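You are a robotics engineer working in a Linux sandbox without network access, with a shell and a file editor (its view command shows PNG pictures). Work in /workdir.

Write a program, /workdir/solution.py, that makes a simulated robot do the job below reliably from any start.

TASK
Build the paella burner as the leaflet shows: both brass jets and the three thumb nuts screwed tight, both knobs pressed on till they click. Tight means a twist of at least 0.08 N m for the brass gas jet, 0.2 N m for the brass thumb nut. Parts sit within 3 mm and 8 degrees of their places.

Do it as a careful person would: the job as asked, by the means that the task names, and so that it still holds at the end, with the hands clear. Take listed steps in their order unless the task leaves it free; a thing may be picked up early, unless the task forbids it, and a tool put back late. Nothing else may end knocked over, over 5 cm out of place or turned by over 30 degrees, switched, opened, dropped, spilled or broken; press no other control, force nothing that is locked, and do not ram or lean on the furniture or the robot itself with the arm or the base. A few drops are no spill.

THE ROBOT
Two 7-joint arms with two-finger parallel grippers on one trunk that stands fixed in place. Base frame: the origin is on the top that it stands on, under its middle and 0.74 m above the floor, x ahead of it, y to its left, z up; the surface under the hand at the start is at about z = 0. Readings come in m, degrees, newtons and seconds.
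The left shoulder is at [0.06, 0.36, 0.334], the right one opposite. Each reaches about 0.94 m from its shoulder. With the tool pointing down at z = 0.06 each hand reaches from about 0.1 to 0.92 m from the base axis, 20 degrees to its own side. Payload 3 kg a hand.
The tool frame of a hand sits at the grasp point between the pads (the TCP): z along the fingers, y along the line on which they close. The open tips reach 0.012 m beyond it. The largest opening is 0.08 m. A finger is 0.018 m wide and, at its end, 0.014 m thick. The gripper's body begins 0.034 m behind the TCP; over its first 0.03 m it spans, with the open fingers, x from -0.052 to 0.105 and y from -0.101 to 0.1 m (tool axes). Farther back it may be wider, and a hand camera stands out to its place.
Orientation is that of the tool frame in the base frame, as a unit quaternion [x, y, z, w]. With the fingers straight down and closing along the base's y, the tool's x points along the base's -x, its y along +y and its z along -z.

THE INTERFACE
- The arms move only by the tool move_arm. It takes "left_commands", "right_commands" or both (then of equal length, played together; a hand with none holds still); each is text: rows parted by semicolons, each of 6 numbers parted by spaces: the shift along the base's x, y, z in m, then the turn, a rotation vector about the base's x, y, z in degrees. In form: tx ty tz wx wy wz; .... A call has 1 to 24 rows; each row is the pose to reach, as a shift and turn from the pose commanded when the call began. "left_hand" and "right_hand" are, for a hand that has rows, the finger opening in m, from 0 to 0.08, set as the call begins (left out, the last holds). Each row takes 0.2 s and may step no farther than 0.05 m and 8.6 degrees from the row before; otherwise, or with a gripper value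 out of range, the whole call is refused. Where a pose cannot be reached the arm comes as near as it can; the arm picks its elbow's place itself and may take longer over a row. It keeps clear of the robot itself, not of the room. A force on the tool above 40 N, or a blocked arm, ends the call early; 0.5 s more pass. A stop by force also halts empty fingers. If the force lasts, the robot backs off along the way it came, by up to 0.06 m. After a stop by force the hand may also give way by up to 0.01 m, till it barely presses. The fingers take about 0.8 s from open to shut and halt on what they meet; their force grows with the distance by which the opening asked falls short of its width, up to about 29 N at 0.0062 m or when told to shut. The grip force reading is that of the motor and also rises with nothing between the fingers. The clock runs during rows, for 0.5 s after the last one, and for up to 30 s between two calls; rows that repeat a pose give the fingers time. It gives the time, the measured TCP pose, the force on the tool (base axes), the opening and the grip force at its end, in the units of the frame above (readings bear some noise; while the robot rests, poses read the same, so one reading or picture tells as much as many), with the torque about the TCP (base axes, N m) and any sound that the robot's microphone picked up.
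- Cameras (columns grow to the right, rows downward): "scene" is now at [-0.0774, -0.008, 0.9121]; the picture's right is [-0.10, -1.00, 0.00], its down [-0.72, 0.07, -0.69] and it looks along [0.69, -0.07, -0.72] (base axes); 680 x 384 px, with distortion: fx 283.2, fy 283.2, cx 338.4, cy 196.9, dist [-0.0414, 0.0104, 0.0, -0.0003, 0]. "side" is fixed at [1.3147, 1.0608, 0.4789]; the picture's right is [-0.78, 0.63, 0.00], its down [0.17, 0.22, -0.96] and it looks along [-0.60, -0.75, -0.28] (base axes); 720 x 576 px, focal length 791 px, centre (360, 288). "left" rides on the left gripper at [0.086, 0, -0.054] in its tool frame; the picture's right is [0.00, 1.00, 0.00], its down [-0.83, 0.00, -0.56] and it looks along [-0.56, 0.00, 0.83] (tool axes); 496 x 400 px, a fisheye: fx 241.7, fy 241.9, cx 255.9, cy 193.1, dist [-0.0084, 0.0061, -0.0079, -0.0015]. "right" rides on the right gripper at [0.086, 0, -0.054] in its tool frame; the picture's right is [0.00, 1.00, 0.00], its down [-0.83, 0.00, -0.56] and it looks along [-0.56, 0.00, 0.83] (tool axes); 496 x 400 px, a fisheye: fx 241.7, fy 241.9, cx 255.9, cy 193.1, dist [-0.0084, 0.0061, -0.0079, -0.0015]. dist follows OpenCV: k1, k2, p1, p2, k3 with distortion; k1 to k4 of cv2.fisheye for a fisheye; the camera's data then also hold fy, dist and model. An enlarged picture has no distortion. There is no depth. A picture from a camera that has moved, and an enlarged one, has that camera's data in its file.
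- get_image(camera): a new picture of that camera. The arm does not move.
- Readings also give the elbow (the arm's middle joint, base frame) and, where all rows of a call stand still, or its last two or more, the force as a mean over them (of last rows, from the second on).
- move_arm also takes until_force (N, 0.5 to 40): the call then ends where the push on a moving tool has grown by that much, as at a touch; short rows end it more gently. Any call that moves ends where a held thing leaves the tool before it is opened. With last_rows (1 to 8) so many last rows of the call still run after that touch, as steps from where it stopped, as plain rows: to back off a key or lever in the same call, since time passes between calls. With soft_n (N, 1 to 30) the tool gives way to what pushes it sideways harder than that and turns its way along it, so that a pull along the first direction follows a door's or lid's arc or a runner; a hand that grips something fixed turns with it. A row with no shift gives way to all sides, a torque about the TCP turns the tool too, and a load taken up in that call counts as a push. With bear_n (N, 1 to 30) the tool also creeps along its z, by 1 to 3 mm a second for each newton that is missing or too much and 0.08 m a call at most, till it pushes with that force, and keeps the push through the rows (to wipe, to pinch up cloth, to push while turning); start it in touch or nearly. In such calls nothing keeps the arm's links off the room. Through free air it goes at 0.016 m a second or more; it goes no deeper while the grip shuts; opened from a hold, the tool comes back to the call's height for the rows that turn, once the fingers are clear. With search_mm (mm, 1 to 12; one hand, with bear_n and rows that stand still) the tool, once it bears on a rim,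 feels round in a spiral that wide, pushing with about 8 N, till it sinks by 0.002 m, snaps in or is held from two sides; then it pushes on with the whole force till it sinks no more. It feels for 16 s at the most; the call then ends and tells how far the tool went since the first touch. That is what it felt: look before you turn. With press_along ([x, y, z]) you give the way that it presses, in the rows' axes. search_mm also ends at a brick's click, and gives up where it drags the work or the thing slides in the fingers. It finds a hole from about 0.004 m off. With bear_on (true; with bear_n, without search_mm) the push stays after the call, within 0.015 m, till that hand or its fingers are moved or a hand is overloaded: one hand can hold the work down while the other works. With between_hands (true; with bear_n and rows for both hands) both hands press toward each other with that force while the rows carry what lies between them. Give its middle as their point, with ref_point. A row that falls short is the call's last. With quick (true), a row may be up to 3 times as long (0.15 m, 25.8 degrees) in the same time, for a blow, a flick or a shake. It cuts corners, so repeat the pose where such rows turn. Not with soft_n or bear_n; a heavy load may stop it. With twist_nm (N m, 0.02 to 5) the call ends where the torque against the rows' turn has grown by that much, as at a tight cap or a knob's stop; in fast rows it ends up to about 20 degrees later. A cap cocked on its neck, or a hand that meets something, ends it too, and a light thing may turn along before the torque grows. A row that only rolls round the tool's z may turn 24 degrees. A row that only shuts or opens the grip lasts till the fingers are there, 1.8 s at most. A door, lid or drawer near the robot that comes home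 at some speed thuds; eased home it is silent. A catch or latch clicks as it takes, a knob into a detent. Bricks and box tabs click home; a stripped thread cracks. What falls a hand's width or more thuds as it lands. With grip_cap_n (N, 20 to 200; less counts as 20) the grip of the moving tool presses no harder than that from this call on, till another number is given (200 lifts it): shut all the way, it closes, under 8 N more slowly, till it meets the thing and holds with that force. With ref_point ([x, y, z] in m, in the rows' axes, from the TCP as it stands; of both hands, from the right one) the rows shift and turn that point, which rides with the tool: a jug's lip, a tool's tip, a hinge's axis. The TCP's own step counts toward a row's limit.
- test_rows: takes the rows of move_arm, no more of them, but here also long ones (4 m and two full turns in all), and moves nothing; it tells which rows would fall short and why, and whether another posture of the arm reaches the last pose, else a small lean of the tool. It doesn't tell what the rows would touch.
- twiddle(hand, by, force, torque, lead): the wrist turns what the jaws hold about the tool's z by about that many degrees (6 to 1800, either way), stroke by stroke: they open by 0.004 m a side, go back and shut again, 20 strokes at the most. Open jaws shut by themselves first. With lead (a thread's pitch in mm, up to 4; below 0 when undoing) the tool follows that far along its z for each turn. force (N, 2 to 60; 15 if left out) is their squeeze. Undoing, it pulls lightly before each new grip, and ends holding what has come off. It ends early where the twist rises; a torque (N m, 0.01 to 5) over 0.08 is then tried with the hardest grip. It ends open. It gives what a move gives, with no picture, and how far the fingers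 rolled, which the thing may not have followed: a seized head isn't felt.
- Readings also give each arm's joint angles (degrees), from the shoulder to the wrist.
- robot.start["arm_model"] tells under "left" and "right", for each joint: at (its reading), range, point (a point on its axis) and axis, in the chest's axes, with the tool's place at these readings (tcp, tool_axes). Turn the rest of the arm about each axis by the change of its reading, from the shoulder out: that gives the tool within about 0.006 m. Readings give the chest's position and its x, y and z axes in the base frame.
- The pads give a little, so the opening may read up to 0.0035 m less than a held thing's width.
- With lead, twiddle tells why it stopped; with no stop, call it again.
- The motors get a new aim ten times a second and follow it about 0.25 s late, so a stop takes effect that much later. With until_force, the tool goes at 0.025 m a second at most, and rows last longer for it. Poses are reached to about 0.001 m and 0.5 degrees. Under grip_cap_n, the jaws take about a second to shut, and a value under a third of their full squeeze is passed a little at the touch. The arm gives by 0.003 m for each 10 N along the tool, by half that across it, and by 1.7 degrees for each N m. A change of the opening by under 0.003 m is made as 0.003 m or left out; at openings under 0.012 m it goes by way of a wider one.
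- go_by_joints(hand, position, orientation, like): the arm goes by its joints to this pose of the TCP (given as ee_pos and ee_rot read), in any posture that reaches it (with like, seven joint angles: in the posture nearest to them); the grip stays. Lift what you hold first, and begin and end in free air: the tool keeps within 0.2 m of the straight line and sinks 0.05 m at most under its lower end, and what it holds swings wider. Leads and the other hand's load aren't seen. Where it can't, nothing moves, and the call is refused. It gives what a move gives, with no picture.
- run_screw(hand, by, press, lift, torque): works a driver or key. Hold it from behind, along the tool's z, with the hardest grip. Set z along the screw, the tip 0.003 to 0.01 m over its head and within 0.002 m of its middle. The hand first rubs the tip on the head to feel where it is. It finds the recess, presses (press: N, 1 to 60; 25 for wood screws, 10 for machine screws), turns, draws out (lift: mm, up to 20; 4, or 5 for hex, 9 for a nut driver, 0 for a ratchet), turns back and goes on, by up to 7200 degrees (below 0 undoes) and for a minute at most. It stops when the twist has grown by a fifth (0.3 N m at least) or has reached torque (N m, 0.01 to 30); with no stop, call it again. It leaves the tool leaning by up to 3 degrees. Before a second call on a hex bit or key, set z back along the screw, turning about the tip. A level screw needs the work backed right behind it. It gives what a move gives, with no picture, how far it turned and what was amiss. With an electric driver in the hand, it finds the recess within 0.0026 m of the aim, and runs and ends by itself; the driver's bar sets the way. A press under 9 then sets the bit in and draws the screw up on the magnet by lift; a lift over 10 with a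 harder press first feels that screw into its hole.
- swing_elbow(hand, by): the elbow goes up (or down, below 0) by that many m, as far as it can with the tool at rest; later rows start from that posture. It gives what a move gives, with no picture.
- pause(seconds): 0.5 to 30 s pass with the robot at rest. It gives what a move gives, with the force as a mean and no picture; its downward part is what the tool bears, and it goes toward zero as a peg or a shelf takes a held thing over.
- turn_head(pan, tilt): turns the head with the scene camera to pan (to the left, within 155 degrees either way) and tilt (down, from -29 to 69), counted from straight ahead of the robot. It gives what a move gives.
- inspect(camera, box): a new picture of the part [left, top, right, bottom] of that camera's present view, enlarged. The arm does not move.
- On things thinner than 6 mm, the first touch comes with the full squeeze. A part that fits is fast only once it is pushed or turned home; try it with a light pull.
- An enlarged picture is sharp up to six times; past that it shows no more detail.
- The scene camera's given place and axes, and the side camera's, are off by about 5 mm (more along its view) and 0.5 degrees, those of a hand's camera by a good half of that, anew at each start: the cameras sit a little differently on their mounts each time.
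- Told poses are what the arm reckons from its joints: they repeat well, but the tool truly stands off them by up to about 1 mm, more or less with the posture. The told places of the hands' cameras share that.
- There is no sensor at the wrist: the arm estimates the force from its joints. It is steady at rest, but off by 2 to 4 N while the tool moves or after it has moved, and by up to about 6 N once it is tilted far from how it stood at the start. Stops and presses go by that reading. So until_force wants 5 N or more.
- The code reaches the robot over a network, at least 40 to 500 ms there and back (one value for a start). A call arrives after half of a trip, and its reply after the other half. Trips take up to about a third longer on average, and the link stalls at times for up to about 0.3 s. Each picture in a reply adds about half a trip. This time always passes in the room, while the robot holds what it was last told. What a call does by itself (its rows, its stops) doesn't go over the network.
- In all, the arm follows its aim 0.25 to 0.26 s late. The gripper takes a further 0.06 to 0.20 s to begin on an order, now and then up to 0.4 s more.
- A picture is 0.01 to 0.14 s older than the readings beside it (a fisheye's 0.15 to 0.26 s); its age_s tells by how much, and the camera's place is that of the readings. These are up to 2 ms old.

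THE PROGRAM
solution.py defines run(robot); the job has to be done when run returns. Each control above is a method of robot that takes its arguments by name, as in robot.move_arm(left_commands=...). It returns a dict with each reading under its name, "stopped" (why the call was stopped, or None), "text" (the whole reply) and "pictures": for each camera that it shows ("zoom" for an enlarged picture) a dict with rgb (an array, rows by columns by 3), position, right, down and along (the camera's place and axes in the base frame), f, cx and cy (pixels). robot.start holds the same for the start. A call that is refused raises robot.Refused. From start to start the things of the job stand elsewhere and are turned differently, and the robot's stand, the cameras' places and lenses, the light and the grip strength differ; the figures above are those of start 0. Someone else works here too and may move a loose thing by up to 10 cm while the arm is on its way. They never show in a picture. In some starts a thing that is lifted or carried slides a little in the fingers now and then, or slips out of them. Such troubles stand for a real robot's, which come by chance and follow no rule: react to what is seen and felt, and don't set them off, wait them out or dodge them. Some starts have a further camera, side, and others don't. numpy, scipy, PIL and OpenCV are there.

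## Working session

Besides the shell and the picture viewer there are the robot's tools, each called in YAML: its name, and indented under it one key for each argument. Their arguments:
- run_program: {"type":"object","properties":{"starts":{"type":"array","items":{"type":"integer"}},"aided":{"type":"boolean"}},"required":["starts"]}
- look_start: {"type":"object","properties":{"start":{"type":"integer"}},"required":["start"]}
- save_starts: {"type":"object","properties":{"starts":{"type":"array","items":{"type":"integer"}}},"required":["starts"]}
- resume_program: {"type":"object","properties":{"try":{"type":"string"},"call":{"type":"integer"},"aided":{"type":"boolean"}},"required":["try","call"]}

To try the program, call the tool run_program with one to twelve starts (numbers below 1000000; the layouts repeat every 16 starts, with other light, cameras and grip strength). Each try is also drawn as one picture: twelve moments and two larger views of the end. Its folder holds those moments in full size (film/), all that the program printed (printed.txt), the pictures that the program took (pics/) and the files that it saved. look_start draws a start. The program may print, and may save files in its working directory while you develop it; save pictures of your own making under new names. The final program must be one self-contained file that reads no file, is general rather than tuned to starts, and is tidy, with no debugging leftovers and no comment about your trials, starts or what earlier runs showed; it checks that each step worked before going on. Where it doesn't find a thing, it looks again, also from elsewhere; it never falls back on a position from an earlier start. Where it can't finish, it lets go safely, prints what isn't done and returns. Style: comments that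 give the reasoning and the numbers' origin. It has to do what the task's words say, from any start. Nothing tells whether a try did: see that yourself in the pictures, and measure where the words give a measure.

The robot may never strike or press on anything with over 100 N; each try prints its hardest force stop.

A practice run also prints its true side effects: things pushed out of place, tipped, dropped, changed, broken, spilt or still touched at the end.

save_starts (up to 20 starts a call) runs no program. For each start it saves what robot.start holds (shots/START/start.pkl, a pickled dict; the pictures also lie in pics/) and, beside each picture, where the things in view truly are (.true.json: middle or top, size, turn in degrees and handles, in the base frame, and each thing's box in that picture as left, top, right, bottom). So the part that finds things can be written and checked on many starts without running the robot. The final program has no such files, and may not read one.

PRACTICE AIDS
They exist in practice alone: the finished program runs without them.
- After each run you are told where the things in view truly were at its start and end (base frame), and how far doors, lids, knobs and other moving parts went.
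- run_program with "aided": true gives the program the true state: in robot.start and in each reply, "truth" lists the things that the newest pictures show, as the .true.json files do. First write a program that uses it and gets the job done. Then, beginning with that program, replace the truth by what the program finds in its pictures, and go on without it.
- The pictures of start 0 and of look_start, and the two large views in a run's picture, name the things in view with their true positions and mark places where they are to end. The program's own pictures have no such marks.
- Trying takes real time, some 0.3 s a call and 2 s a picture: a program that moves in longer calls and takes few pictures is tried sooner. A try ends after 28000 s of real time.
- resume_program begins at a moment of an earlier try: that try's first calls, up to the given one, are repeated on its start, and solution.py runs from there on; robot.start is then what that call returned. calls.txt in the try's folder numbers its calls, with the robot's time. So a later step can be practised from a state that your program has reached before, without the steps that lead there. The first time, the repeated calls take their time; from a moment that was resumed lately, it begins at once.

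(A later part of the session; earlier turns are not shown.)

run_program:
  starts: [30,31,32,33,34,35,36,37,38,39,40,41]
  aided: false

```text
start 30: the program ran to its end; ended at 1380 s after 762 calls; force stops 0; side effects: none; picture: runs/043_start30/film.png
truly, at the start (base frame, m): paella burner base middle [0.529, -0.077, 0.045], turned 92.0 degrees; air collar middle [0.657, -0.36, 0.022], turned 90.0 degrees; small burner ring middle [0.506, -0.386, 0.019], turned -30.0 degrees; air collar middle [0.657, -0.295, 0.022], turned 90.0 degrees; large burner ring middle [0.506, -0.384, 0.019], turned 30.0 degrees; iron pan rest middle [0.581, 0.197, 0.022], turned 93.0 degrees; wind guard middle [0.522, 0.215, 0.039], turned 93.0 degrees; iron pan rest middle [0.574, 0.319, 0.022], turned 93.0 degrees; wind guard middle [0.467, 0.212, 0.039], turned 93.0 degrees; iron pan rest middle [0.641, 0.2, 0.022], turned 93.0 degrees; wind guard middle [0.412, 0.208, 0.039], turned 93.0 degrees; brass gas jet middle [0.657, -0.475, 0.014], turned 90.0 degrees; red gas knob middle [0.636, 0.289, 0.015], turned 93.0 degrees; brass gas jet middle [0.657, -0.42, 0.014], turned 90.0 degrees; red gas knob middle [0.633, 0.351, 0.015], turned 93.0 degrees; brass thumb nut middle [0.519, 0.345, 0.012], turned 93.0 degrees
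truly, at the end (base frame, m): paella burner base middle [0.528, -0.077, 0.045], turned 92.0 degrees; air collar middle [0.537, -0.097, 0.028], turned -180.0 degrees; small burner ring middle [0.504, -0.079, 0.05], turned -28.0 degrees; air collar middle [0.576, -0.031, 0.028], turned 180.0 degrees; large burner ring middle [0.504, -0.076, 0.05], turned 32.0 degrees; iron pan rest middle [0.408, -0.08, 0.083], turned -178.0 degrees; wind guard middle [0.622, -0.073, 0.045], turned -88.0 degrees; iron pan rest middle [0.545, 0.004, 0.083], turned 62.0 degrees; wind guard middle [0.444, -0.185, 0.045], turned 152.0 degrees; iron pan rest middle [0.55, -0.156, 0.083], turned -58.0 degrees; wind guard middle [0.437, 0.025, 0.045], turned 32.0 degrees; brass gas jet middle [0.536, -0.096, 0.027], turned 81.0 degrees; red gas knob middle [0.676, -0.107, 0.047], turned 83.0 degrees; brass gas jet middle [0.576, -0.031, 0.027], turned -121.0 degrees; red gas knob middle [0.674, -0.037, 0.047], turned 75.0 degrees; brass thumb nut middle [0.558, 0.03, 0.085], turned 136.0 degrees
Fitted: jet, 0.6 mm from its place.
Fitted: jet, 0.2 mm from its place.
Fitted: air collar, 0.6 mm from its place.
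Fitted: air collar, 0.9 mm from its place.
Fitted: small ring, 0.8 mm from its place.
Fitted: large ring, 0.8 mm from its place.
Fitted: pan rest, 1.4 mm from its place.
Fitted: pan rest, 1.4 mm from its place.
Fitted: pan rest, 1.3 mm from its place.
Fitted: thumb nut, 0.4 mm from its place.
Fitted: thumb nut, 0.2 mm from its place.
Fitted: thumb nut, 0.5 mm from its place.
Fitted: wind guard, 0.9 mm from its place.
Fitted: wind guard, 0.6 mm from its place.
Fitted: wind guard, 0.8 mm from its place.
Fitted: knob, 0.3 mm from its place.
Fitted: knob, 0.6 mm from its place.
The burner is built.

start 31: the program ran to its end; ended at 1459 s after 790 calls; force stops 0; side effects: none; picture: runs/043_start31/film.png
truly, at the start (base frame, m): paella burner base middle [0.553, -0.078, 0.045], turned 89.0 degrees; air collar middle [0.657, -0.36, 0.022], turned 90.0 degrees; small burner ring middle [0.506, -0.386, 0.019], turned -30.0 degrees; air collar middle [0.657, -0.295, 0.022], turned 90.0 degrees; large burner ring middle [0.506, -0.384, 0.019], turned 30.0 degrees; iron pan rest middle [0.589, 0.194, 0.022], turned 91.0 degrees; wind guard middle [0.531, 0.214, 0.039], turned 91.0 degrees; iron pan rest middle [0.588, 0.316, 0.022], turned 91.0 degrees; wind guard middle [0.476, 0.213, 0.039], turned 91.0 degrees; iron pan rest middle [0.649, 0.195, 0.022], turned 91.0 degrees; wind guard middle [0.421, 0.213, 0.039], turned 91.0 degrees; brass gas jet middle [0.657, -0.475, 0.014], turned 90.0 degrees; red gas knob middle [0.648, 0.284, 0.015], turned 91.0 degrees; brass gas jet middle [0.657, -0.42, 0.014], turned 90.0 degrees; red gas knob middle [0.647, 0.346, 0.015], turned 91.0 degrees; brass thumb nut middle [0.533, 0.344, 0.012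], turned 91.0 degrees
truly, at the end (base frame, m): paella burner base middle [0.553, -0.078, 0.045], turned 89.0 degrees; air collar middle [0.561, -0.099, 0.028], turned -180.0 degrees; small burner ring middle [0.529, -0.079, 0.05], turned -31.0 degrees; air collar middle [0.604, -0.035, 0.028], turned 180.0 degrees; large burner ring middle [0.529, -0.076, 0.05], turned 29.0 degrees; iron pan rest middle [0.434, -0.076, 0.083], turned 179.0 degrees; wind guard middle [0.648, -0.08, 0.045], turned -91.0 degrees; iron pan rest middle [0.574, 0.002, 0.083], turned 59.0 degrees; wind guard middle [0.464, -0.182, 0.045], turned 149.0 degrees; iron pan rest middle [0.571, -0.159, 0.083], turned -61.0 degrees; wind guard middle [0.468, 0.028, 0.045], turned 29.0 degrees; brass gas jet middle [0.561, -0.098, 0.027], turned 80.0 degrees; red gas knob middle [0.7, -0.116, 0.047], turned 42.0 degrees; brass gas jet middle [0.603, -0.035, 0.027], turned -120.0 degrees; red gas knob middle [0.701, -0.046, 0.047], turned 91.0 degrees; brass thumb nut middle [0.589, 0.027, 0.085], turned 127.0 degrees
Fitted: jet, 0.6 mm from its place.
Fitted: jet, 0.4 mm from its place.
Fitted: air collar, 0.3 mm from its place.
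Fitted: air collar, 0.7 mm from its place.
Fitted: small ring, 0.7 mm from its place.
Fitted: large ring, 1.0 mm from its place.
Fitted: pan rest, 1.2 mm from its place.
Fitted: pan rest, 1.3 mm from its place.
Fitted: pan rest, 0.6 mm from its place.
Fitted: thumb nut, 0.8 mm from its place.
Fitted: thumb nut, 0.4 mm from its place.
Fitted: thumb nut, 0.5 mm from its place.
Fitted: wind guard, 0.8 mm from its place.
Fitted: wind guard, 0.5 mm from its place.
Fitted: wind guard, 0.5 mm from its place.
Fitted: knob, 0.2 mm from its place.
Fitted: knob, 0.5 mm from its place.
The burner is built.

start 32: the program ran to its end; ended at 942 s after 483 calls; force stops 0; side effects: none; picture: runs/043_start32/film.png
truly, at the start (base frame, m): paella burner base middle [0.536, 0.034, 0.045], turned 90.0 degrees; air collar middle [0.657, -0.26, 0.022], turned 90.0 degrees; small burner ring middle [0.506, -0.286, 0.019], turned -30.0 degrees; air collar middle [0.657, -0.195, 0.022], turned 90.0 degrees; large burner ring middle [0.506, -0.284, 0.019], turned 30.0 degrees; iron pan rest middle [0.575, 0.285, 0.022], turned 89.0 degrees; wind guard middle [0.517, 0.307, 0.039], turned 89.0 degrees; iron pan rest middle [0.577, 0.407, 0.022], turned 89.0 degrees; wind guard middle [0.462, 0.308, 0.039], turned 89.0 degrees; iron pan rest middle [0.635, 0.284, 0.022], turned 89.0 degrees; wind guard middle [0.407, 0.309, 0.039], turned 89.0 degrees; brass gas jet middle [0.657, -0.375, 0.014], turned 90.0 degrees; red gas knob middle [0.637, 0.373, 0.015], turned 89.0 degrees; brass gas jet middle [0.657, -0.32, 0.014], turned 90.0 degrees; red gas knob middle [0.638, 0.435, 0.015], turned 89.0 degrees; brass thumb nut middle [0.524, 0.437, 0.012],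 turned 89.0 degrees
truly, at the end (base frame, m): paella burner base middle [0.536, 0.033, 0.045], turned 90.0 degrees; air collar middle [0.586, 0.077, 0.028], turned -180.0 degrees; small burner ring middle [0.513, 0.031, 0.05], turned -30.0 degrees; air collar middle [0.544, 0.013, 0.028], turned 90.0 degrees; large burner ring middle [0.509, 0.032, 0.059], turned 28.0 degrees; iron pan rest middle [0.575, 0.285, 0.022], turned 89.0 degrees; wind guard middle [0.517, 0.307, 0.039], turned 89.0 degrees; iron pan rest middle [0.577, 0.407, 0.022], turned 89.0 degrees; wind guard middle [0.462, 0.308, 0.039], turned 89.0 degrees; iron pan rest middle [0.635, 0.284, 0.022], turned 89.0 degrees; wind guard middle [0.407, 0.309, 0.039], turned 89.0 degrees; brass gas jet middle [0.544, 0.013, 0.027], turned 80.0 degrees; red gas knob middle [0.637, 0.373, 0.015], turned 89.0 degrees; brass gas jet middle [0.585, 0.077, 0.027], turned 160.0 degrees; red gas knob middle [0.638, 0.435, 0.015], turned 89.0 degrees; brass thumb nut middle [0.524, 0.437, 0.012], turned 89.0 degrees
Fitted: jet, 0.2 mm from its place.
Fitted: jet, 0.3 mm from its place.
Fitted: air collar, 0.2 mm from its place.
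Fitted: air collar, 0.2 mm from its place.
Fitted: small ring, 0.9 mm from its place.
Trying again: the right hand was stopped: stopped in row 4 (right hand): the held thing left the tool; the commanded pose is now the measured one.
Trying again: the large ring is not seen in its place.
Trying again: the large ring is not seen in its place.
Trying again: no large ring was found.
Trying again: no large ring was found.
Not done: 1 x large ring, 3 x pan rest, 3 x thumb nut, 3 x wind guard, 2 x knob

start 33: the program ran to its end; ended at 1332 s after 769 calls; force stops 0; side effects: none; picture: runs/043_start33/film.png
truly, at the start (base frame, m): paella burner base middle [0.525, -0.075, 0.045], turned 90.0 degrees; air collar middle [0.657, -0.36, 0.022], turned 90.0 degrees; small burner ring middle [0.506, -0.386, 0.019], turned -30.0 degrees; air collar middle [0.657, -0.295, 0.022], turned 90.0 degrees; large burner ring middle [0.506, -0.384, 0.019], turned 30.0 degrees; iron pan rest middle [0.599, 0.178, 0.022], turned 90.0 degrees; wind guard middle [0.541, 0.199, 0.039], turned 90.0 degrees; iron pan rest middle [0.599, 0.3, 0.022], turned 90.0 degrees; wind guard middle [0.486, 0.199, 0.039], turned 90.0 degrees; iron pan rest middle [0.659, 0.178, 0.022], turned 90.0 degrees; wind guard middle [0.431, 0.199, 0.039], turned 90.0 degrees; brass gas jet middle [0.657, -0.475, 0.014], turned 90.0 degrees; red gas knob middle [0.659, 0.267, 0.015], turned 90.0 degrees; brass gas jet middle [0.657, -0.42, 0.014], turned 90.0 degrees; red gas knob middle [0.659, 0.329, 0.015], turned 90.0 degrees; brass thumb nut middle [0.545, 0.329, 0.012], turned 90.0 degrees
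truly, at the end (base frame, m): paella burner base middle [0.525, -0.075, 0.045], turned 90.0 degrees; air collar middle [0.532, -0.095, 0.028], turned -180.0 degrees; small burner ring middle [0.5, -0.076, 0.05], turned -30.0 degrees; air collar middle [0.574, -0.031, 0.028], turned -180.0 degrees; large burner ring middle [0.5, -0.074, 0.05], turned 30.0 degrees; iron pan rest middle [0.404, -0.076, 0.083], turned 180.0 degrees; wind guard middle [0.619, -0.076, 0.045], turned -90.0 degrees; iron pan rest middle [0.545, 0.005, 0.083], turned 60.0 degrees; wind guard middle [0.437, -0.18, 0.045], turned 150.0 degrees; iron pan rest middle [0.544, -0.156, 0.083], turned -60.0 degrees; wind guard middle [0.438, 0.03, 0.045], turned 30.0 degrees; brass gas jet middle [0.532, -0.095, 0.027], turned 80.0 degrees; red gas knob middle [0.672, -0.041, 0.047], turned 80.0 degrees; brass gas jet middle [0.574, -0.032, 0.027], turned -121.0 degrees; red gas knob middle [0.671, -0.111, 0.047], turned 50.0 degrees; brass thumb nut middle [0.559, 0.03, 0.085], turned 119.0 degrees
Fitted: jet, 0.6 mm from its place.
Fitted: jet, 0.4 mm from its place.
Fitted: air collar, 0.8 mm from its place.
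Fitted: air collar, 0.6 mm from its place.
Fitted: small ring, 0.5 mm from its place.
Fitted: large ring, 0.7 mm from its place.
Fitted: pan rest, 1.6 mm from its place.
Fitted: pan rest, 1.4 mm from its place.
Fitted: pan rest, 1.0 mm from its place.
Fitted: thumb nut, 0.3 mm from its place.
Fitted: thumb nut, 0.7 mm from its place.
Fitted: thumb nut, 0.6 mm from its place.
Fitted: wind guard, 0.8 mm from its place.
Fitted: wind guard, 0.8 mm from its place.
Fitted: wind guard, 0.7 mm from its place.
Fitted: knob, 0.3 mm from its place.
Fitted: knob, 0.4 mm from its place.
The burner is built.

start 34: the program ran to its end; ended at 1635 s after 776 calls; force stops 0; side effects: none; picture: runs/043_start34/film.png
truly, at the start (base frame, m): paella burner base middle [0.561, 0.027, 0.045], turned 90.0 degrees; air collar middle [0.657, -0.26, 0.022], turned 90.0 degrees; small burner ring middle [0.506, -0.286, 0.019], turned -30.0 degrees; air collar middle [0.657, -0.195, 0.022], turned 90.0 degrees; large burner ring middle [0.506, -0.284, 0.019], turned 30.0 degrees; iron pan rest middle [0.597, 0.276, 0.022], turned 90.0 degrees; wind guard middle [0.539, 0.297, 0.039], turned 90.0 degrees; iron pan rest middle [0.597, 0.398, 0.022], turned 90.0 degrees; wind guard middle [0.484, 0.297, 0.039], turned 90.0 degrees; iron pan rest middle [0.657, 0.276, 0.022], turned 90.0 degrees; wind guard middle [0.429, 0.297, 0.039], turned 90.0 degrees; brass gas jet middle [0.657, -0.375, 0.014], turned 90.0 degrees; red gas knob middle [0.657, 0.365, 0.015], turned 90.0 degrees; brass gas jet middle [0.657, -0.32, 0.014], turned 90.0 degrees; red gas knob middle [0.657, 0.427, 0.015], turned 90.0 degrees; brass thumb nut middle [0.543, 0.427, 0.012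], turned 90.0 degrees
truly, at the end (base frame, m): paella burner base middle [0.56, 0.027, 0.045], turned 90.0 degrees; air collar middle [0.609, 0.071, 0.028], turned 180.0 degrees; small burner ring middle [0.537, 0.026, 0.05], turned -30.0 degrees; air collar middle [0.568, 0.007, 0.028], turned 91.0 degrees; large burner ring middle [0.536, 0.029, 0.05], turned 30.0 degrees; iron pan rest middle [0.44, 0.027, 0.083], turned -180.0 degrees; wind guard middle [0.655, 0.027, 0.045], turned -90.0 degrees; iron pan rest middle [0.58, 0.107, 0.083], turned 60.0 degrees; wind guard middle [0.473, 0.131, 0.045], turned 30.0 degrees; iron pan rest middle [0.58, -0.054, 0.083], turned -60.0 degrees; wind guard middle [0.472, -0.078, 0.045], turned 150.0 degrees; brass gas jet middle [0.568, 0.007, 0.027], turned 80.0 degrees; red gas knob middle [0.707, 0.062, 0.047], turned 70.0 degrees; brass gas jet middle [0.609, 0.071, 0.027], turned 161.0 degrees; red gas knob middle [0.707, -0.008, 0.047], turned 30.0 degrees; brass thumb nut middle [0.594, 0.132, 0.085], turned -95.0 degrees
Fitted: jet, 0.4 mm from its place.
Fitted: jet, 1.0 mm from its place.
Fitted: air collar, 0.4 mm from its place.
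Fitted: air collar, 0.2 mm from its place.
Fitted: small ring, 0.9 mm from its place.
Fitted: large ring, 0.7 mm from its place.
Fitted: pan rest, 1.5 mm from its place.
Fitted: pan rest, 0.9 mm from its place.
Fitted: pan rest, 1.2 mm from its place.
Fitted: thumb nut, 0.8 mm from its place.
Fitted: thumb nut, 0.8 mm from its place.
Fitted: thumb nut, 0.4 mm from its place.
Fitted: wind guard, 0.4 mm from its place.
Fitted: wind guard, 0.6 mm from its place.
Fitted: wind guard, 0.7 mm from its place.
Fitted: knob, 0.3 mm from its place.
Fitted: knob, 0.4 mm from its place.
The burner is built.

start 35: the program ran to its end; ended at 1402 s after 811 calls; force stops 0; side effects: none; picture: runs/043_start35/film.png
truly, at the start (base frame, m): paella burner base middle [0.548, -0.074, 0.045], turned 90.0 degrees; air collar middle [0.657, -0.36, 0.022], turned 90.0 degrees; small burner ring middle [0.506, -0.386, 0.019], turned -30.0 degrees; air collar middle [0.657, -0.295, 0.022], turned 90.0 degrees; large burner ring middle [0.506, -0.384, 0.019], turned 30.0 degrees; iron pan rest middle [0.597, 0.176, 0.022], turned 90.0 degrees; wind guard middle [0.539, 0.197, 0.039], turned 90.0 degrees; iron pan rest middle [0.597, 0.298, 0.022], turned 90.0 degrees; wind guard middle [0.484, 0.197, 0.039], turned 90.0 degrees; iron pan rest middle [0.657, 0.176, 0.022], turned 90.0 degrees; wind guard middle [0.429, 0.197, 0.039], turned 90.0 degrees; brass gas jet middle [0.657, -0.475, 0.014], turned 90.0 degrees; red gas knob middle [0.657, 0.265, 0.015], turned 90.0 degrees; brass gas jet middle [0.657, -0.42, 0.014], turned 90.0 degrees; red gas knob middle [0.657, 0.327, 0.015], turned 90.0 degrees; brass thumb nut middle [0.543, 0.327, 0.012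], turned 90.0 degrees
truly, at the end (base frame, m): paella burner base middle [0.548, -0.074, 0.045], turned 90.0 degrees; air collar middle [0.556, -0.093, 0.028], turned -180.0 degrees; small burner ring middle [0.523, -0.075, 0.05], turned -30.0 degrees; air collar middle [0.597, -0.03, 0.028], turned -180.0 degrees; large burner ring middle [0.523, -0.072, 0.05], turned 30.0 degrees; iron pan rest middle [0.428, -0.075, 0.083], turned 180.0 degrees; wind guard middle [0.642, -0.074, 0.045], turned -90.0 degrees; iron pan rest middle [0.567, 0.006, 0.083], turned 60.0 degrees; wind guard middle [0.459, -0.179, 0.045], turned 150.0 degrees; iron pan rest middle [0.567, -0.154, 0.083], turned -60.0 degrees; wind guard middle [0.46, 0.03, 0.045], turned 30.0 degrees; brass gas jet middle [0.555, -0.094, 0.027], turned 81.0 degrees; red gas knob middle [0.694, -0.039, 0.047], turned 100.0 degrees; brass gas jet middle [0.597, -0.03, 0.027], turned -120.0 degrees; red gas knob middle [0.695, -0.109, 0.047], turned 39.0 degrees; brass thumb nut middle [0.581, 0.032, 0.085], turned 128.0 degrees
Trying again: the jet stopped 9.0 mm above its seat, 1.4 mm aside.
Fitted: jet, 0.5 mm from its place.
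Fitted: jet, 0.3 mm from its place.
Fitted: air collar, 0.7 mm from its place.
Fitted: air collar, 0.6 mm from its place.
Fitted: small ring, 0.4 mm from its place.
Fitted: large ring, 0.3 mm from its place.
Fitted: pan rest, 1.5 mm from its place.
Fitted: pan rest, 0.8 mm from its place.
Fitted: pan rest, 1.3 mm from its place.
Fitted: thumb nut, 0.5 mm from its place.
Fitted: thumb nut, 0.4 mm from its place.
Fitted: thumb nut, 0.4 mm from its place.
Fitted: wind guard, 0.8 mm from its place.
Fitted: wind guard, 0.8 mm from its place.
Fitted: wind guard, 0.7 mm from its place.
Fitted: knob, 0.2 mm from its place.
Fitted: knob, 0.4 mm from its place.
The burner is built.

start 36: the program ran to its end; ended at 1474 s after 778 calls; force stops 0; side effects: none; picture: runs/043_start36/film.png
truly, at the start (base frame, m): paella burner base middle [0.535, -0.07, 0.045], turned 90.0 degrees; air collar middle [0.657, -0.36, 0.022], turned 90.0 degrees; small burner ring middle [0.506, -0.386, 0.019], turned -30.0 degrees; air collar middle [0.657, -0.295, 0.022], turned 90.0 degrees; large burner ring middle [0.506, -0.384, 0.019], turned 30.0 degrees; iron pan rest middle [0.573, 0.182, 0.022], turned 91.0 degrees; wind guard middle [0.514, 0.202, 0.039], turned 91.0 degrees; iron pan rest middle [0.571, 0.304, 0.022], turned 91.0 degrees; wind guard middle [0.459, 0.201, 0.039], turned 91.0 degrees; iron pan rest middle [0.633, 0.182, 0.022], turned 91.0 degrees; wind guard middle [0.404, 0.201, 0.039], turned 91.0 degrees; brass gas jet middle [0.657, -0.475, 0.014], turned 90.0 degrees; red gas knob middle [0.632, 0.271, 0.015], turned 91.0 degrees; brass gas jet middle [0.657, -0.42, 0.014], turned 90.0 degrees; red gas knob middle [0.631, 0.333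, 0.015], turned 91.0 degrees; brass thumb nut middle [0.517, 0.332, 0.012], turned 91.0 degrees
truly, at the end (base frame, m): paella burner base middle [0.535, -0.07, 0.045], turned 90.0 degrees; air collar middle [0.543, -0.09, 0.028], turned 180.0 degrees; small burner ring middle [0.511, -0.071, 0.05], turned -30.0 degrees; air collar middle [0.584, -0.026, 0.028], turned -180.0 degrees; large burner ring middle [0.51, -0.068, 0.05], turned 30.0 degrees; iron pan rest middle [0.415, -0.069, 0.083], turned -180.0 degrees; wind guard middle [0.63, -0.071, 0.045], turned -90.0 degrees; iron pan rest middle [0.555, 0.01, 0.083], turned 60.0 degrees; wind guard middle [0.447, -0.174, 0.045], turned 150.0 degrees; iron pan rest middle [0.554, -0.15, 0.083], turned -60.0 degrees; wind guard middle [0.447, 0.035, 0.045], turned 30.0 degrees; brass gas jet middle [0.543, -0.09, 0.027], turned 80.0 degrees; red gas knob middle [0.682, -0.105, 0.047], turned 81.0 degrees; brass gas jet middle [0.584, -0.026, 0.027], turned -120.0 degrees; red gas knob middle [0.682, -0.035, 0.047], turned 71.0 degrees; brass thumb nut middle [0.569, 0.036, 0.085], turned 136.0 degrees
Fitted: jet, 0.6 mm from its place.
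Fitted: jet, 0.2 mm from its place.
Fitted: air collar, 0.5 mm from its place.
Fitted: air collar, 0.1 mm from its place.
Fitted: small ring, 0.7 mm from its place.
Fitted: large ring, 1.0 mm from its place.
Fitted: pan rest, 1.3 mm from its place.
Fitted: pan rest, 1.2 mm from its place.
Fitted: pan rest, 0.9 mm from its place.
Fitted: thumb nut, 0.5 mm from its place.
Fitted: thumb nut, 0.3 mm from its place.
Fitted: thumb nut, 0.5 mm from its place.
Fitted: wind guard, 0.8 mm from its place.
Fitted: wind guard, 0.7 mm from its place.
Fitted: wind guard, 0.8 mm from its place.
Fitted: knob, 0.4 mm from its place.
Fitted: knob, 0.5 mm from its place.
The burner is built.

start 37: the program ran to its end; ended at 1607 s after 792 calls; force stops 1, the hardest at 42 N; side effects: none; picture: runs/043_start37/film.png
truly, at the start (base frame, m): paella burner base middle [0.542, -0.075, 0.045], turned 93.0 degrees; air collar middle [0.657, -0.36, 0.022], turned 90.0 degrees; small burner ring middle [0.506, -0.386, 0.019], turned -30.0 degrees; air collar middle [0.657, -0.295, 0.022], turned 90.0 degrees; large burner ring middle [0.506, -0.384, 0.019], turned 30.0 degrees; iron pan rest middle [0.59, 0.189, 0.022], turned 91.0 degrees; wind guard middle [0.532, 0.209, 0.039], turned 91.0 degrees; iron pan rest middle [0.588, 0.311, 0.022], turned 91.0 degrees; wind guard middle [0.477, 0.208, 0.039], turned 91.0 degrees; iron pan rest middle [0.65, 0.19, 0.022], turned 91.0 degrees; wind guard middle [0.422, 0.207, 0.039], turned 91.0 degrees; brass gas jet middle [0.657, -0.475, 0.014], turned 90.0 degrees; red gas knob middle [0.648, 0.279, 0.015], turned 91.0 degrees; brass gas jet middle [0.657, -0.42, 0.014], turned 90.0 degrees; red gas knob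 middle [0.647, 0.341, 0.015], turned 91.0 degrees; brass thumb nut middle [0.533, 0.339, 0.012], turned 91.0 degrees
truly, at the end (base frame, m): paella burner base middle [0.542, -0.075, 0.045], turned 93.0 degrees; air collar middle [0.551, -0.095, 0.028], turned -180.0 degrees; small burner ring middle [0.518, -0.078, 0.05], turned -27.0 degrees; air collar middle [0.589, -0.029, 0.028], turned 180.0 degrees; large burner ring middle [0.518, -0.075, 0.05], turned 33.0 degrees; iron pan rest middle [0.422, -0.081, 0.083], turned -177.0 degrees; wind guard middle [0.636, -0.07, 0.045], turned -87.0 degrees; iron pan rest middle [0.565, -0.155, 0.083], turned -57.0 degrees; wind guard middle [0.459, -0.184, 0.045], turned 153.0 degrees; iron pan rest middle [0.557, 0.006, 0.083], turned 63.0 degrees; wind guard middle [0.449, 0.025, 0.045], turned 33.0 degrees; brass gas jet middle [0.55, -0.095, 0.027], turned 80.0 degrees; red gas knob middle [0.69, -0.103, 0.047], turned 81.0 degrees; brass gas jet middle [0.589, -0.029, 0.027], turned -120.0 degrees; red gas knob middle [0.687, -0.033, 0.047], turned 71.0 degrees; brass thumb nut middle [0.57, 0.032, 0.085], turned 126.0 degrees
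Fitted: jet, 0.6 mm from its place.
Fitted: jet, 0.2 mm from its place.
Fitted: air collar, 0.5 mm from its place.
Fitted: air collar, 0.6 mm from its place.
Fitted: small ring, 0.9 mm from its place.
Fitted: large ring, 1.0 mm from its place.
Trying again: the pan rest is no longer where it was seen.
Fitted: pan rest, 1.5 mm from its place.
Fitted: pan rest, 0.8 mm from its place.
Fitted: pan rest, 1.8 mm from its place.
Fitted: thumb nut, 0.5 mm from its place.
Fitted: thumb nut, 0.4 mm from its place.
Fitted: thumb nut, 0.5 mm from its place.
Fitted: wind guard, 0.5 mm from its place.
Fitted: wind guard, 0.3 mm from its place.
Fitted: wind guard, 0.5 mm from its place.
Fitted: knob, 0.3 mm from its place.
Fitted: knob, 0.7 mm from its place.
The burner is built.

start 38: the program ran to its end; ended at 1330 s after 770 calls; force stops 0; side effects: none; picture: runs/043_start38/film.png
truly, at the start (base frame, m): paella burner base middle [0.54, -0.075, 0.045], turned 92.0 degrees; air collar middle [0.657, -0.36, 0.022], turned 90.0 degrees; small burner ring middle [0.506, -0.386, 0.019], turned -30.0 degrees; air collar middle [0.657, -0.295, 0.022], turned 90.0 degrees; large burner ring middle [0.506, -0.383, 0.019], turned 30.0 degrees; iron pan rest middle [0.606, 0.194, 0.022], turned 94.0 degrees; wind guard middle [0.547, 0.211, 0.039], turned 94.0 degrees; iron pan rest middle [0.598, 0.316, 0.022], turned 94.0 degrees; wind guard middle [0.492, 0.208, 0.039], turned 94.0 degrees; iron pan rest middle [0.666, 0.198, 0.022], turned 94.0 degrees; wind guard middle [0.437, 0.204, 0.039], turned 94.0 degrees; brass gas jet middle [0.657, -0.475, 0.014], turned 90.0 degrees; red gas knob middle [0.66, 0.287, 0.015], turned 94.0 degrees;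 brass gas jet middle [0.657, -0.42, 0.014], turned 90.0 degrees; red gas knob middle [0.656, 0.349, 0.015], turned 94.0 degrees; brass thumb nut middle [0.542, 0.341, 0.012], turned 94.0 degrees
truly, at the end (base frame, m): paella burner base middle [0.54, -0.075, 0.045], turned 92.0 degrees; air collar middle [0.549, -0.095, 0.028], turned -180.0 degrees; small burner ring middle [0.516, -0.077, 0.05], turned -28.0 degrees; air collar middle [0.588, -0.03, 0.028], turned 88.0 degrees; large burner ring middle [0.515, -0.074, 0.05], turned 32.0 degrees; iron pan rest middle [0.42, -0.079, 0.083], turned -178.0 degrees; wind guard middle [0.634, -0.072, 0.045], turned -88.0 degrees; iron pan rest middle [0.557, 0.006, 0.083], turned 62.0 degrees; wind guard middle [0.456, -0.183, 0.045], turned 152.0 degrees; iron pan rest middle [0.562, -0.155, 0.083], turned -58.0 degrees; wind guard middle [0.449, 0.026, 0.045], turned 32.0 degrees; brass gas jet middle [0.548, -0.095, 0.027], turned 80.0 degrees; red gas knob middle [0.688, -0.105, 0.047], turned 84.0 degrees; brass gas jet middle [0.587, -0.03, 0.027], turned -120.0 degrees; red gas knob middle [0.685, -0.035, 0.047], turned 74.0 degrees; brass thumb nut middle [0.57, 0.031, 0.085], turned 130.0 degrees
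Fitted: jet, 0.6 mm from its place.
Fitted: jet, 1.2 mm from its place.
Fitted: air collar, 0.6 mm from its place.
Fitted: air collar, 0.5 mm from its place.
Fitted: small ring, 0.4 mm from its place.
Fitted: large ring, 0.6 mm from its place.
Fitted: pan rest, 1.3 mm from its place.
Fitted: pan rest, 1.4 mm from its place.
Fitted: pan rest, 1.4 mm from its place.
Fitted: thumb nut, 0.8 mm from its place.
Fitted: thumb nut, 0.4 mm from its place.
Fitted: thumb nut, 0.4 mm from its place.
Fitted: wind guard, 0.7 mm from its place.
Fitted: wind guard, 0.7 mm from its place.
Fitted: wind guard, 0.5 mm from its place.
Fitted: knob, 0.1 mm from its place.
Fitted: knob, 0.5 mm from its place.
The burner is built.

start 39: the program ran to its end; ended at 1496 s after 795 calls; force stops 0; side effects: none; picture: runs/043_start39/film.png
truly, at the start (base frame, m): paella burner base middle [0.518, 0.035, 0.045], turned 90.0 degrees; air collar middle [0.657, -0.26, 0.022], turned 90.0 degrees; small burner ring middle [0.506, -0.286, 0.019], turned -30.0 degrees; air collar middle [0.657, -0.195, 0.022], turned 90.0 degrees; large burner ring middle [0.506, -0.284, 0.019], turned 30.0 degrees; iron pan rest middle [0.601, 0.3, 0.022], turned 96.0 degrees; wind guard middle [0.541, 0.315, 0.039], turned 96.0 degrees; iron pan rest middle [0.589, 0.421, 0.022], turned 96.0 degrees; wind guard middle [0.486, 0.31, 0.039], turned 96.0 degrees; iron pan rest middle [0.66, 0.306, 0.022], turned 96.0 degrees; wind guard middle [0.431, 0.304, 0.039], turned 96.0 degrees; brass gas jet middle [0.657, -0.375, 0.014], turned 90.0 degrees; red gas knob middle [0.652, 0.394, 0.015], turned 96.0 degrees; brass gas jet middle [0.657, -0.32, 0.014], turned 90.0 degrees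; red gas knob middle [0.646, 0.456, 0.015], turned 96.0 degrees; brass thumb nut middle [0.532, 0.445, 0.012], turned 96.0 degrees
truly, at the end (base frame, m): paella burner base middle [0.517, 0.035, 0.045], turned 90.0 degrees; air collar middle [0.567, 0.079, 0.028], turned 180.0 degrees; small burner ring middle [0.494, 0.034, 0.05], turned -30.0 degrees; air collar middle [0.525, 0.015, 0.028], turned 91.0 degrees; large burner ring middle [0.494, 0.037, 0.05], turned 30.0 degrees; iron pan rest middle [0.398, 0.036, 0.083], turned 180.0 degrees; wind guard middle [0.612, 0.034, 0.045], turned -91.0 degrees; iron pan rest middle [0.538, 0.116, 0.083], turned 60.0 degrees; wind guard middle [0.431, 0.14, 0.045], turned 30.0 degrees; iron pan rest middle [0.536, -0.045, 0.083], turned -60.0 degrees; wind guard middle [0.429, -0.069, 0.045], turned 150.0 degrees; brass gas jet middle [0.525, 0.015, 0.027], turned 80.0 degrees; red gas knob middle [0.665, 0.069, 0.047], turned 77.0 degrees; brass gas jet middle [0.567, 0.079, 0.027], turned 160.0 degrees; red gas knob middle [0.664, -0.001, 0.047], turned 37.0 degrees; brass thumb nut middle [0.552, 0.141, 0.085], turned -95.0 degrees
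Fitted: jet, 0.3 mm from its place.
Fitted: jet, 1.7 mm from its place.
Fitted: air collar, 0.5 mm from its place.
Fitted: air collar, 0.8 mm from its place.
Fitted: small ring, 0.9 mm from its place.
Fitted: large ring, 0.9 mm from its place.
Fitted: pan rest, 1.1 mm from its place.
Fitted: pan rest, 1.4 mm from its place.
Trying again: the right hand was stopped: stopped in row 3 (right hand): the held thing left the tool; the commanded pose is now the measured one.
Fitted: pan rest, 0.4 mm from its place.
Fitted: thumb nut, 1.1 mm from its place.
Fitted: thumb nut, 0.9 mm from its place.
Fitted: thumb nut, 0.4 mm from its place.
Fitted: wind guard, 0.6 mm from its place.
Fitted: wind guard, 0.9 mm from its place.
Fitted: wind guard, 0.8 mm from its place.
Fitted: knob, 0.3 mm from its place.
Fitted: knob, 0.2 mm from its place.
The burner is built.

start 40: the program ran to its end; ended at 1353 s after 792 calls; force stops 0; side effects: none; picture: runs/043_start40/film.png
truly, at the start (base frame, m): paella burner base middle [0.559, -0.084, 0.045], turned 91.0 degrees; air collar middle [0.657, -0.36, 0.022], turned 90.0 degrees; small burner ring middle [0.506, -0.386, 0.019], turned -30.0 degrees; air collar middle [0.657, -0.295, 0.022], turned 90.0 degrees; large burner ring middle [0.506, -0.384, 0.019], turned 30.0 degrees; iron pan rest middle [0.581, 0.176, 0.022], turned 89.0 degrees; wind guard middle [0.523, 0.198, 0.039], turned 89.0 degrees; iron pan rest middle [0.583, 0.298, 0.022], turned 89.0 degrees; wind guard middle [0.468, 0.199, 0.039], turned 89.0 degrees; iron pan rest middle [0.641, 0.176, 0.022], turned 89.0 degrees; wind guard middle [0.413, 0.2, 0.039], turned 89.0 degrees; brass gas jet middle [0.657, -0.475, 0.014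], turned 90.0 degrees; red gas knob middle [0.642, 0.265, 0.015], turned 89.0 degrees; brass gas jet middle [0.657, -0.42, 0.014], turned 90.0 degrees; red gas knob middle [0.643, 0.327, 0.015], turned 89.0 degrees; brass thumb nut middle [0.529, 0.328, 0.012], turned 89.0 degrees
truly, at the end (base frame, m): paella burner base middle [0.559, -0.084, 0.045], turned 91.0 degrees; air collar middle [0.567, -0.105, 0.028], turned -180.0 degrees; small burner ring middle [0.535, -0.086, 0.05], turned -29.0 degrees; air collar middle [0.608, -0.04, 0.028], turned 180.0 degrees; large burner ring middle [0.534, -0.083, 0.05], turned 31.0 degrees; iron pan rest middle [0.439, -0.086, 0.083], turned -179.0 degrees; wind guard middle [0.654, -0.084, 0.045], turned -89.0 degrees; iron pan rest middle [0.577, -0.004, 0.083], turned 60.0 degrees; wind guard middle [0.473, -0.191, 0.045], turned 151.0 degrees; iron pan rest middle [0.58, -0.165, 0.083], turned -59.0 degrees; wind guard middle [0.471, 0.019, 0.045], turned 31.0 degrees; brass gas jet middle [0.567, -0.104, 0.027], turned 81.0 degrees; red gas knob middle [0.705, -0.047, 0.047], turned 99.0 degrees; brass gas jet middle [0.607, -0.04, 0.027], turned -121.0 degrees; red gas knob middle [0.706, -0.117, 0.047], turned 29.0 degrees; brass thumb nut middle [0.591, 0.022, 0.085], turned 128.0 degrees
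Fitted: jet, 0.7 mm from its place.
Fitted: jet, 0.3 mm from its place.
Fitted: air collar, 0.6 mm from its place.
Fitted: air collar, 0.8 mm from its place.
Fitted: small ring, 0.3 mm from its place.
Fitted: large ring, 0.3 mm from its place.
Fitted: pan rest, 1.4 mm from its place.
Fitted: pan rest, 0.9 mm from its place.
Fitted: pan rest, 0.4 mm from its place.
Fitted: thumb nut, 0.7 mm from its place.
Fitted: thumb nut, 0.5 mm from its place.
Fitted: thumb nut, 0.4 mm from its place.
Fitted: wind guard, 0.9 mm from its place.
Fitted: wind guard, 0.8 mm from its place.
Fitted: wind guard, 0.8 mm from its place.
Fitted: knob, 0.3 mm from its place.
Fitted: knob, 0.4 mm from its place.
The burner is built.

start 41: the program ran to its end; ended at 1513 s after 784 calls; force stops 1, the hardest at 42 N; side effects: none; picture: runs/043_start41/film.png
truly, at the start (base frame, m): paella burner base middle [0.54, -0.076, 0.045], turned 91.0 degrees; air collar middle [0.657, -0.36, 0.022], turned 90.0 degrees; small burner ring middle [0.506, -0.386, 0.019], turned -30.0 degrees; air collar middle [0.657, -0.295, 0.022], turned 90.0 degrees; large burner ring middle [0.506, -0.384, 0.019], turned 30.0 degrees; iron pan rest middle [0.599, 0.205, 0.022], turned 96.0 degrees; wind guard middle [0.539, 0.22, 0.039], turned 96.0 degrees; iron pan rest middle [0.587, 0.327, 0.022], turned 96.0 degrees; wind guard middle [0.484, 0.215, 0.039], turned 96.0 degrees; iron pan rest middle [0.659, 0.211, 0.022], turned 96.0 degrees; wind guard middle [0.429, 0.21, 0.039], turned 96.0 degrees; brass gas jet middle [0.657, -0.475, 0.014], turned 90.0 degrees; red gas knob middle [0.65, 0.3, 0.015], turned 96.0 degrees; brass gas jet middle [0.657, -0.42, 0.014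], turned 90.0 degrees; red gas knob middle [0.644, 0.362, 0.015], turned 96.0 degrees; brass thumb nut middle [0.53, 0.35, 0.012], turned 96.0 degrees
truly, at the end (base frame, m): paella burner base middle [0.54, -0.077, 0.045], turned 91.0 degrees; air collar middle [0.548, -0.097, 0.028], turned -180.0 degrees; small burner ring middle [0.516, -0.079, 0.05], turned -29.0 degrees; air collar middle [0.588, -0.032, 0.028], turned 180.0 degrees; large burner ring middle [0.515, -0.076, 0.05], turned 31.0 degrees; iron pan rest middle [0.419, -0.08, 0.083], turned -179.0 degrees; wind guard middle [0.634, -0.076, 0.045], turned -89.0 degrees; iron pan rest middle [0.558, 0.004, 0.083], turned 61.0 degrees; wind guard middle [0.454, -0.184, 0.045], turned 151.0 degrees; iron pan rest middle [0.561, -0.158, 0.083], turned -59.0 degrees; wind guard middle [0.45, 0.025, 0.045], turned 31.0 degrees; brass gas jet middle [0.548, -0.097, 0.027], turned 80.0 degrees; red gas knob middle [0.687, -0.109, 0.047], turned 76.0 degrees; brass gas jet middle [0.588, -0.032, 0.027], turned -120.0 degrees; red gas knob middle [0.686, -0.039, 0.047], turned 77.0 degrees; brass thumb nut middle [0.571, 0.029, 0.085], turned 128.0 degrees
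Fitted: jet, 0.5 mm from its place.
Fitted: jet, 0.3 mm from its place.
Fitted: air collar, 0.6 mm from its place.
Fitted: air collar, 0.4 mm from its place.
Fitted: small ring, 0.8 mm from its place.
Trying again: the right hand was stopped: stopped in row 4 (right hand): the held thing left the tool; the commanded pose is now the measured one.
Fitted: large ring, 0.5 mm from its place.
Fitted: pan rest, 1.1 mm from its place.
Fitted: pan rest, 1.3 mm from its place.
Fitted: pan rest, 1.1 mm from its place.
Fitted: thumb nut, 0.6 mm from its place.
Fitted: thumb nut, 0.4 mm from its place.
Fitted: thumb nut, 0.3 mm from its place.
Fitted: wind guard, 0.3 mm from its place.
Fitted: wind guard, 0.9 mm from its place.
Fitted: wind guard, 0.5 mm from its place.
Fitted: knob, 0.3 mm from its place.
Fitted: knob, 0.2 mm from its place.
The burner is built.
```

```bash
cd /workdir; cp solution.py solution_v6_final.py; ls runs/043_start32 runs/043_start32/film; ls runs/043_start32/pics | grep -c png; grep -n "" runs/043_start32/calls.txt | sed -n 255,330p | cut -c1-160
```

```text
runs/043_start32:
calls.txt
film
film.png
pics
printed.txt
solution.py

runs/043_start32/film:
00_0s.png
01_26s.png
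02_101s.png
03_139s.png
04_181s.png
05_227s.png
06_313s.png
07_388s.png
08_483s.png
09_598s.png
10_827s.png
11_942s.png
120
255:255 453.6 s move_arm
256:256 453.9 s inspect
257:257 456.0 s move_arm
258:258 459.7 s move_arm
259:259 459.9 s inspect
260:260 461.6 s move_arm
261:261 464.3 s move_arm
262:262 465.4 s move_arm
263:263 466.8 s move_arm
264:264 468.3 s move_arm
265:265 470.2 s move_arm
266:266 474.6 s move_arm
267:267 474.8 s inspect
268:268 475.1 s inspect
269:269 477.4 s move_arm
270:270 482.6 s move_arm
271:271 483.7 s move_arm
272:272 485.6 s move_arm
273:273 485.9 s inspect
274:274 486.2 s inspect
275:275 488.1 s move_arm
276:276 490.8 s move_arm
277:277 491.0 s inspect
278:278 492.8 s move_arm
279:279 496.6 s move_arm
280:280 496.8 s inspect
281:281 498.4 s move_arm
282:282 501.1 s move_arm
283:283 502.3 s move_arm
284:284 503.6 s move_arm
285:285 505.1 s move_arm
286:286 508.3 s move_arm
287:287 512.6 s move_arm
288:288 512.9 s inspect
289:289 513.2 s inspect
290:290 515.5 s move_arm
291:291 520.6 s move_arm
292:292 522.2 s move_arm
293:293 524.1 s move_arm
294:294 524.4 s inspect
295:295 524.7 s inspect
296:296 526.5 s move_arm
297:297 529.7 s move_arm
298:298 529.9 s inspect
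299:299 533.3 s move_arm
300:300 537.2 s move_arm
301:301 537.4 s inspect
302:302 539.9 s move_arm
303:303 542.7 s move_arm
304:304 543.8 s move_arm
305:305 545.1 s move_arm
306:306 546.6 s move_arm
307:307 549.0 s move_arm
308:308 552.9 s move_arm
309:309 553.1 s inspect
310:310 553.5 s inspect
311:311 555.9 s move_arm
312:312 559.0 s move_arm
313:313 560.3 s move_arm
314:314 562.2 s move_arm
315:315 562.5 s inspect
316:316 562.8 s inspect
317:317 564.5 s move_arm
318:318 567.2 s move_arm
319:319 567.5 s inspect
320:320 571.6 s move_arm
321:321 575.5 s move_arm
322:322 575.7 s inspect
323:323 578.1 s move_arm
324:324 580.8 s move_arm
325:325 581.9 s move_arm
326:326 583.2 s move_arm
327:327 584.8 s move_arm
328:328 587.8 s move_arm
329:329 591.8 s move_arm
330:330 592.0 s inspect
```

View /workdir/runs/043_start32/film.png

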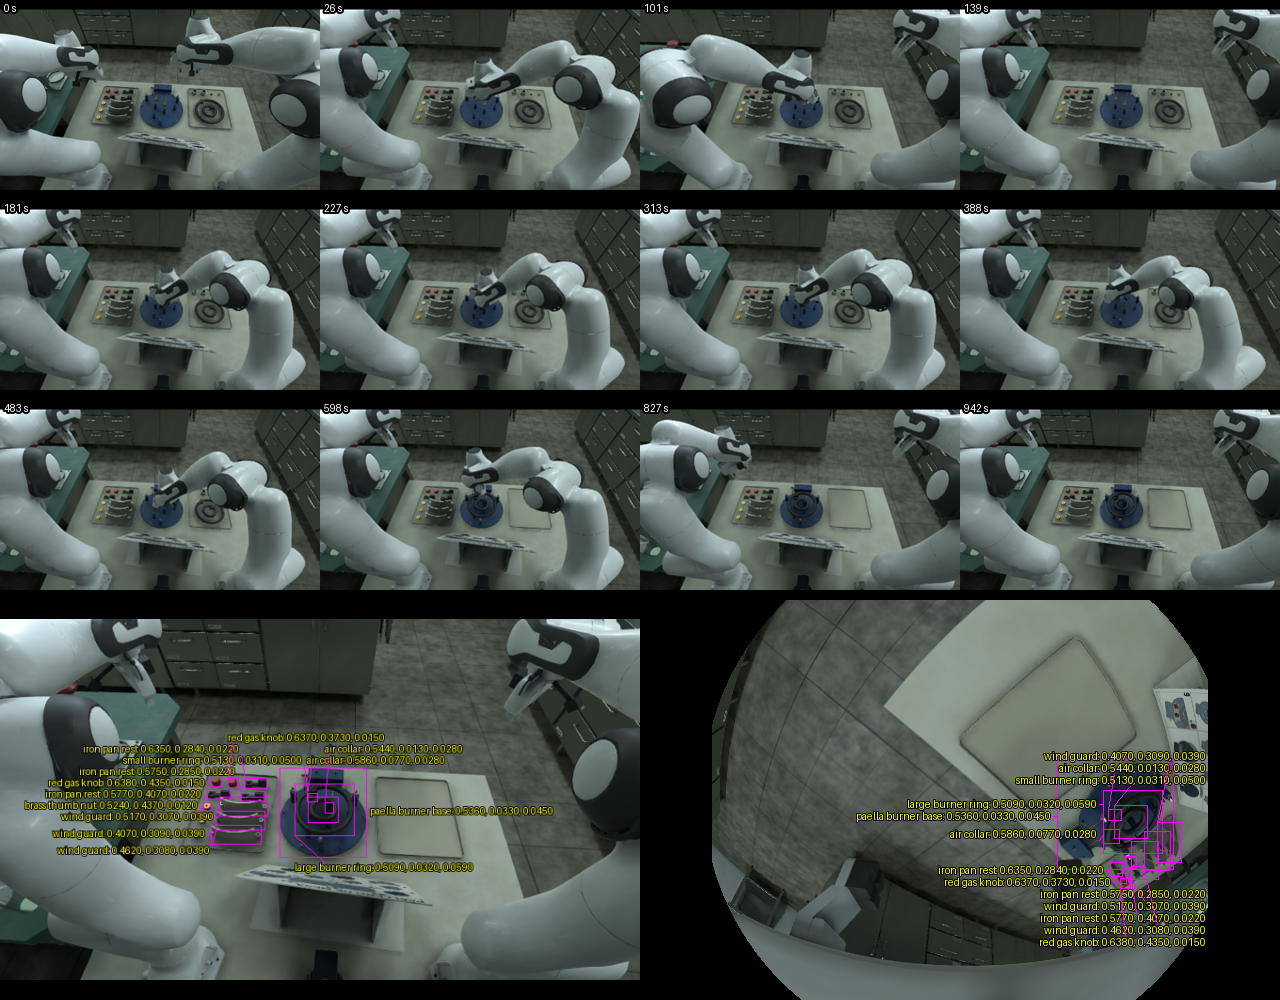

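```bash
cd /workdir; sed -n 330,375p runs/043_start32/calls.txt | tr '\n' ';'; echo; ls runs/043_start32/pics | grep png | tr '\n' ' '; cat runs/043_start32/pics/$(ls runs/043_start32/pics | grep json | tail -1)
```

```text
330 592.0 s inspect;331 592.4 s inspect;332 594.4 s move_arm;333 596.8 s move_arm;334 598.0 s move_arm;335 602.2 s move_arm;336 606.0 s move_arm;337 606.2 s inspect;338 610.4 s move_arm;339 614.6 s move_arm;340 618.1 s move_arm;341 618.3 s inspect;342 618.7 s inspect;343 621.0 s move_arm;344 624.7 s move_arm;345 629.2 s move_arm;346 629.4 s inspect;347 633.6 s move_arm;348 637.2 s move_arm;349 639.2 s move_arm;350 639.4 s inspect;351 639.8 s inspect;352 642.2 s move_arm;353 646.0 s move_arm;354 650.4 s move_arm;355 650.6 s inspect;356 655.7 s move_arm;357 655.9 s inspect;358 658.8 s move_arm;359 659.0 s inspect;360 669.0 s move_arm;361 669.2 s inspect;362 672.1 s move_arm;363 672.3 s inspect;364 678.7 s move_arm;365 678.9 s inspect;366 683.2 s move_arm;367 683.4 s inspect;368 687.5 s move_arm;369 690.6 s move_arm;370 690.9 s inspect;371 693.5 s move_arm;372 693.7 s inspect;373 697.0 s move_arm;374 700.9 s move_arm;375 701.1 s inspect;
000_left.png 000_right.png 000_scene.png 000_side.png 003_zoom.png 007_zoom.png 010_zoom.png 013_zoom.png 017_zoom.png 023_zoom.png 027_zoom.png 030_zoom.png 033_zoom.png 036_zoom.png 041_zoom.png 044_zoom.png 047_zoom.png 051_zoom.png 054_zoom.png 058_zoom.png 062_zoom.png 066_zoom.png 076_zoom.png 077_zoom.png 082_zoom.png 083_zoom.png 188_zoom.png 190_zoom.png 193_zoom.png 196_zoom.png 205_zoom.png 206_zoom.png 212_zoom.png 213_zoom.png 285_zoom.png 286_zoom.png 290_zoom.png 294_zoom.png 302_zoom.png 303_zoom.png 309_zoom.png 310_zoom.png 313_zoom.png 316_zoom.png 325_zoom.png 326_zoom.png 331_zoom.png 332_zoom.png 335_zoom.png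 339_zoom.png 347_zoom.png 348_zoom.png 353_zoom.png 354_zoom.png 358_zoom.png 361_zoom.png 369_zoom.png 370_zoom.png 377_zoom.png 381_zoom.png 382_zoom.png 386_zoom.png 391_zoom.png 392_zoom.png 396_zoom.png 398_zoom.png 400_zoom.png 403_zoom.png 405_zoom.png 407_zoom.png 409_zoom.png 412_zoom.png 414_zoom.png 417_zoom.png 420_zoom.png 423_zoom.png 425_zoom.png 428_zoom.png 430_zoom.png 433_zoom.png 435_zoom.png 438_zoom.png 441_zoom.png 444_zoom.png 446_zoom.png 448_zoom.png 451_zoom.png 454_zoom.png 456_zoom.png 459_zoom.png 461_zoom.png 464_zoom.png 466_zoom.png 468_zoom.png 470_zoom.png 473_zoom.png 475_zoom.png 478_zoom.png 480_zoom.png 482_zoom.png 484_zoom.png 486_zoom.png 488_zoom.png 491_zoom.png 494_zoom.png 496_zoom.png 499_zoom.png 502_zoom.png 505_zoom.png 507_zoom.png 509_zoom.png 511_zoom.png 514_zoom.png 516_zoom.png 518_zoom.png 520_zoom.png 524_zoom.png 526_zoom.png 528_zoom.png 530_zoom.png {"position": [0.5443, 0.422, 0.274], "right": [-0.1224, 0.9924, -0.0051], "down": [0.8184, 0.1039, 0.5652], "along": [0.5614, 0.0651, -0.825], "f": 359.8, "cx": 244.8, "cy": 396.4, "age_s": 0.219}
```

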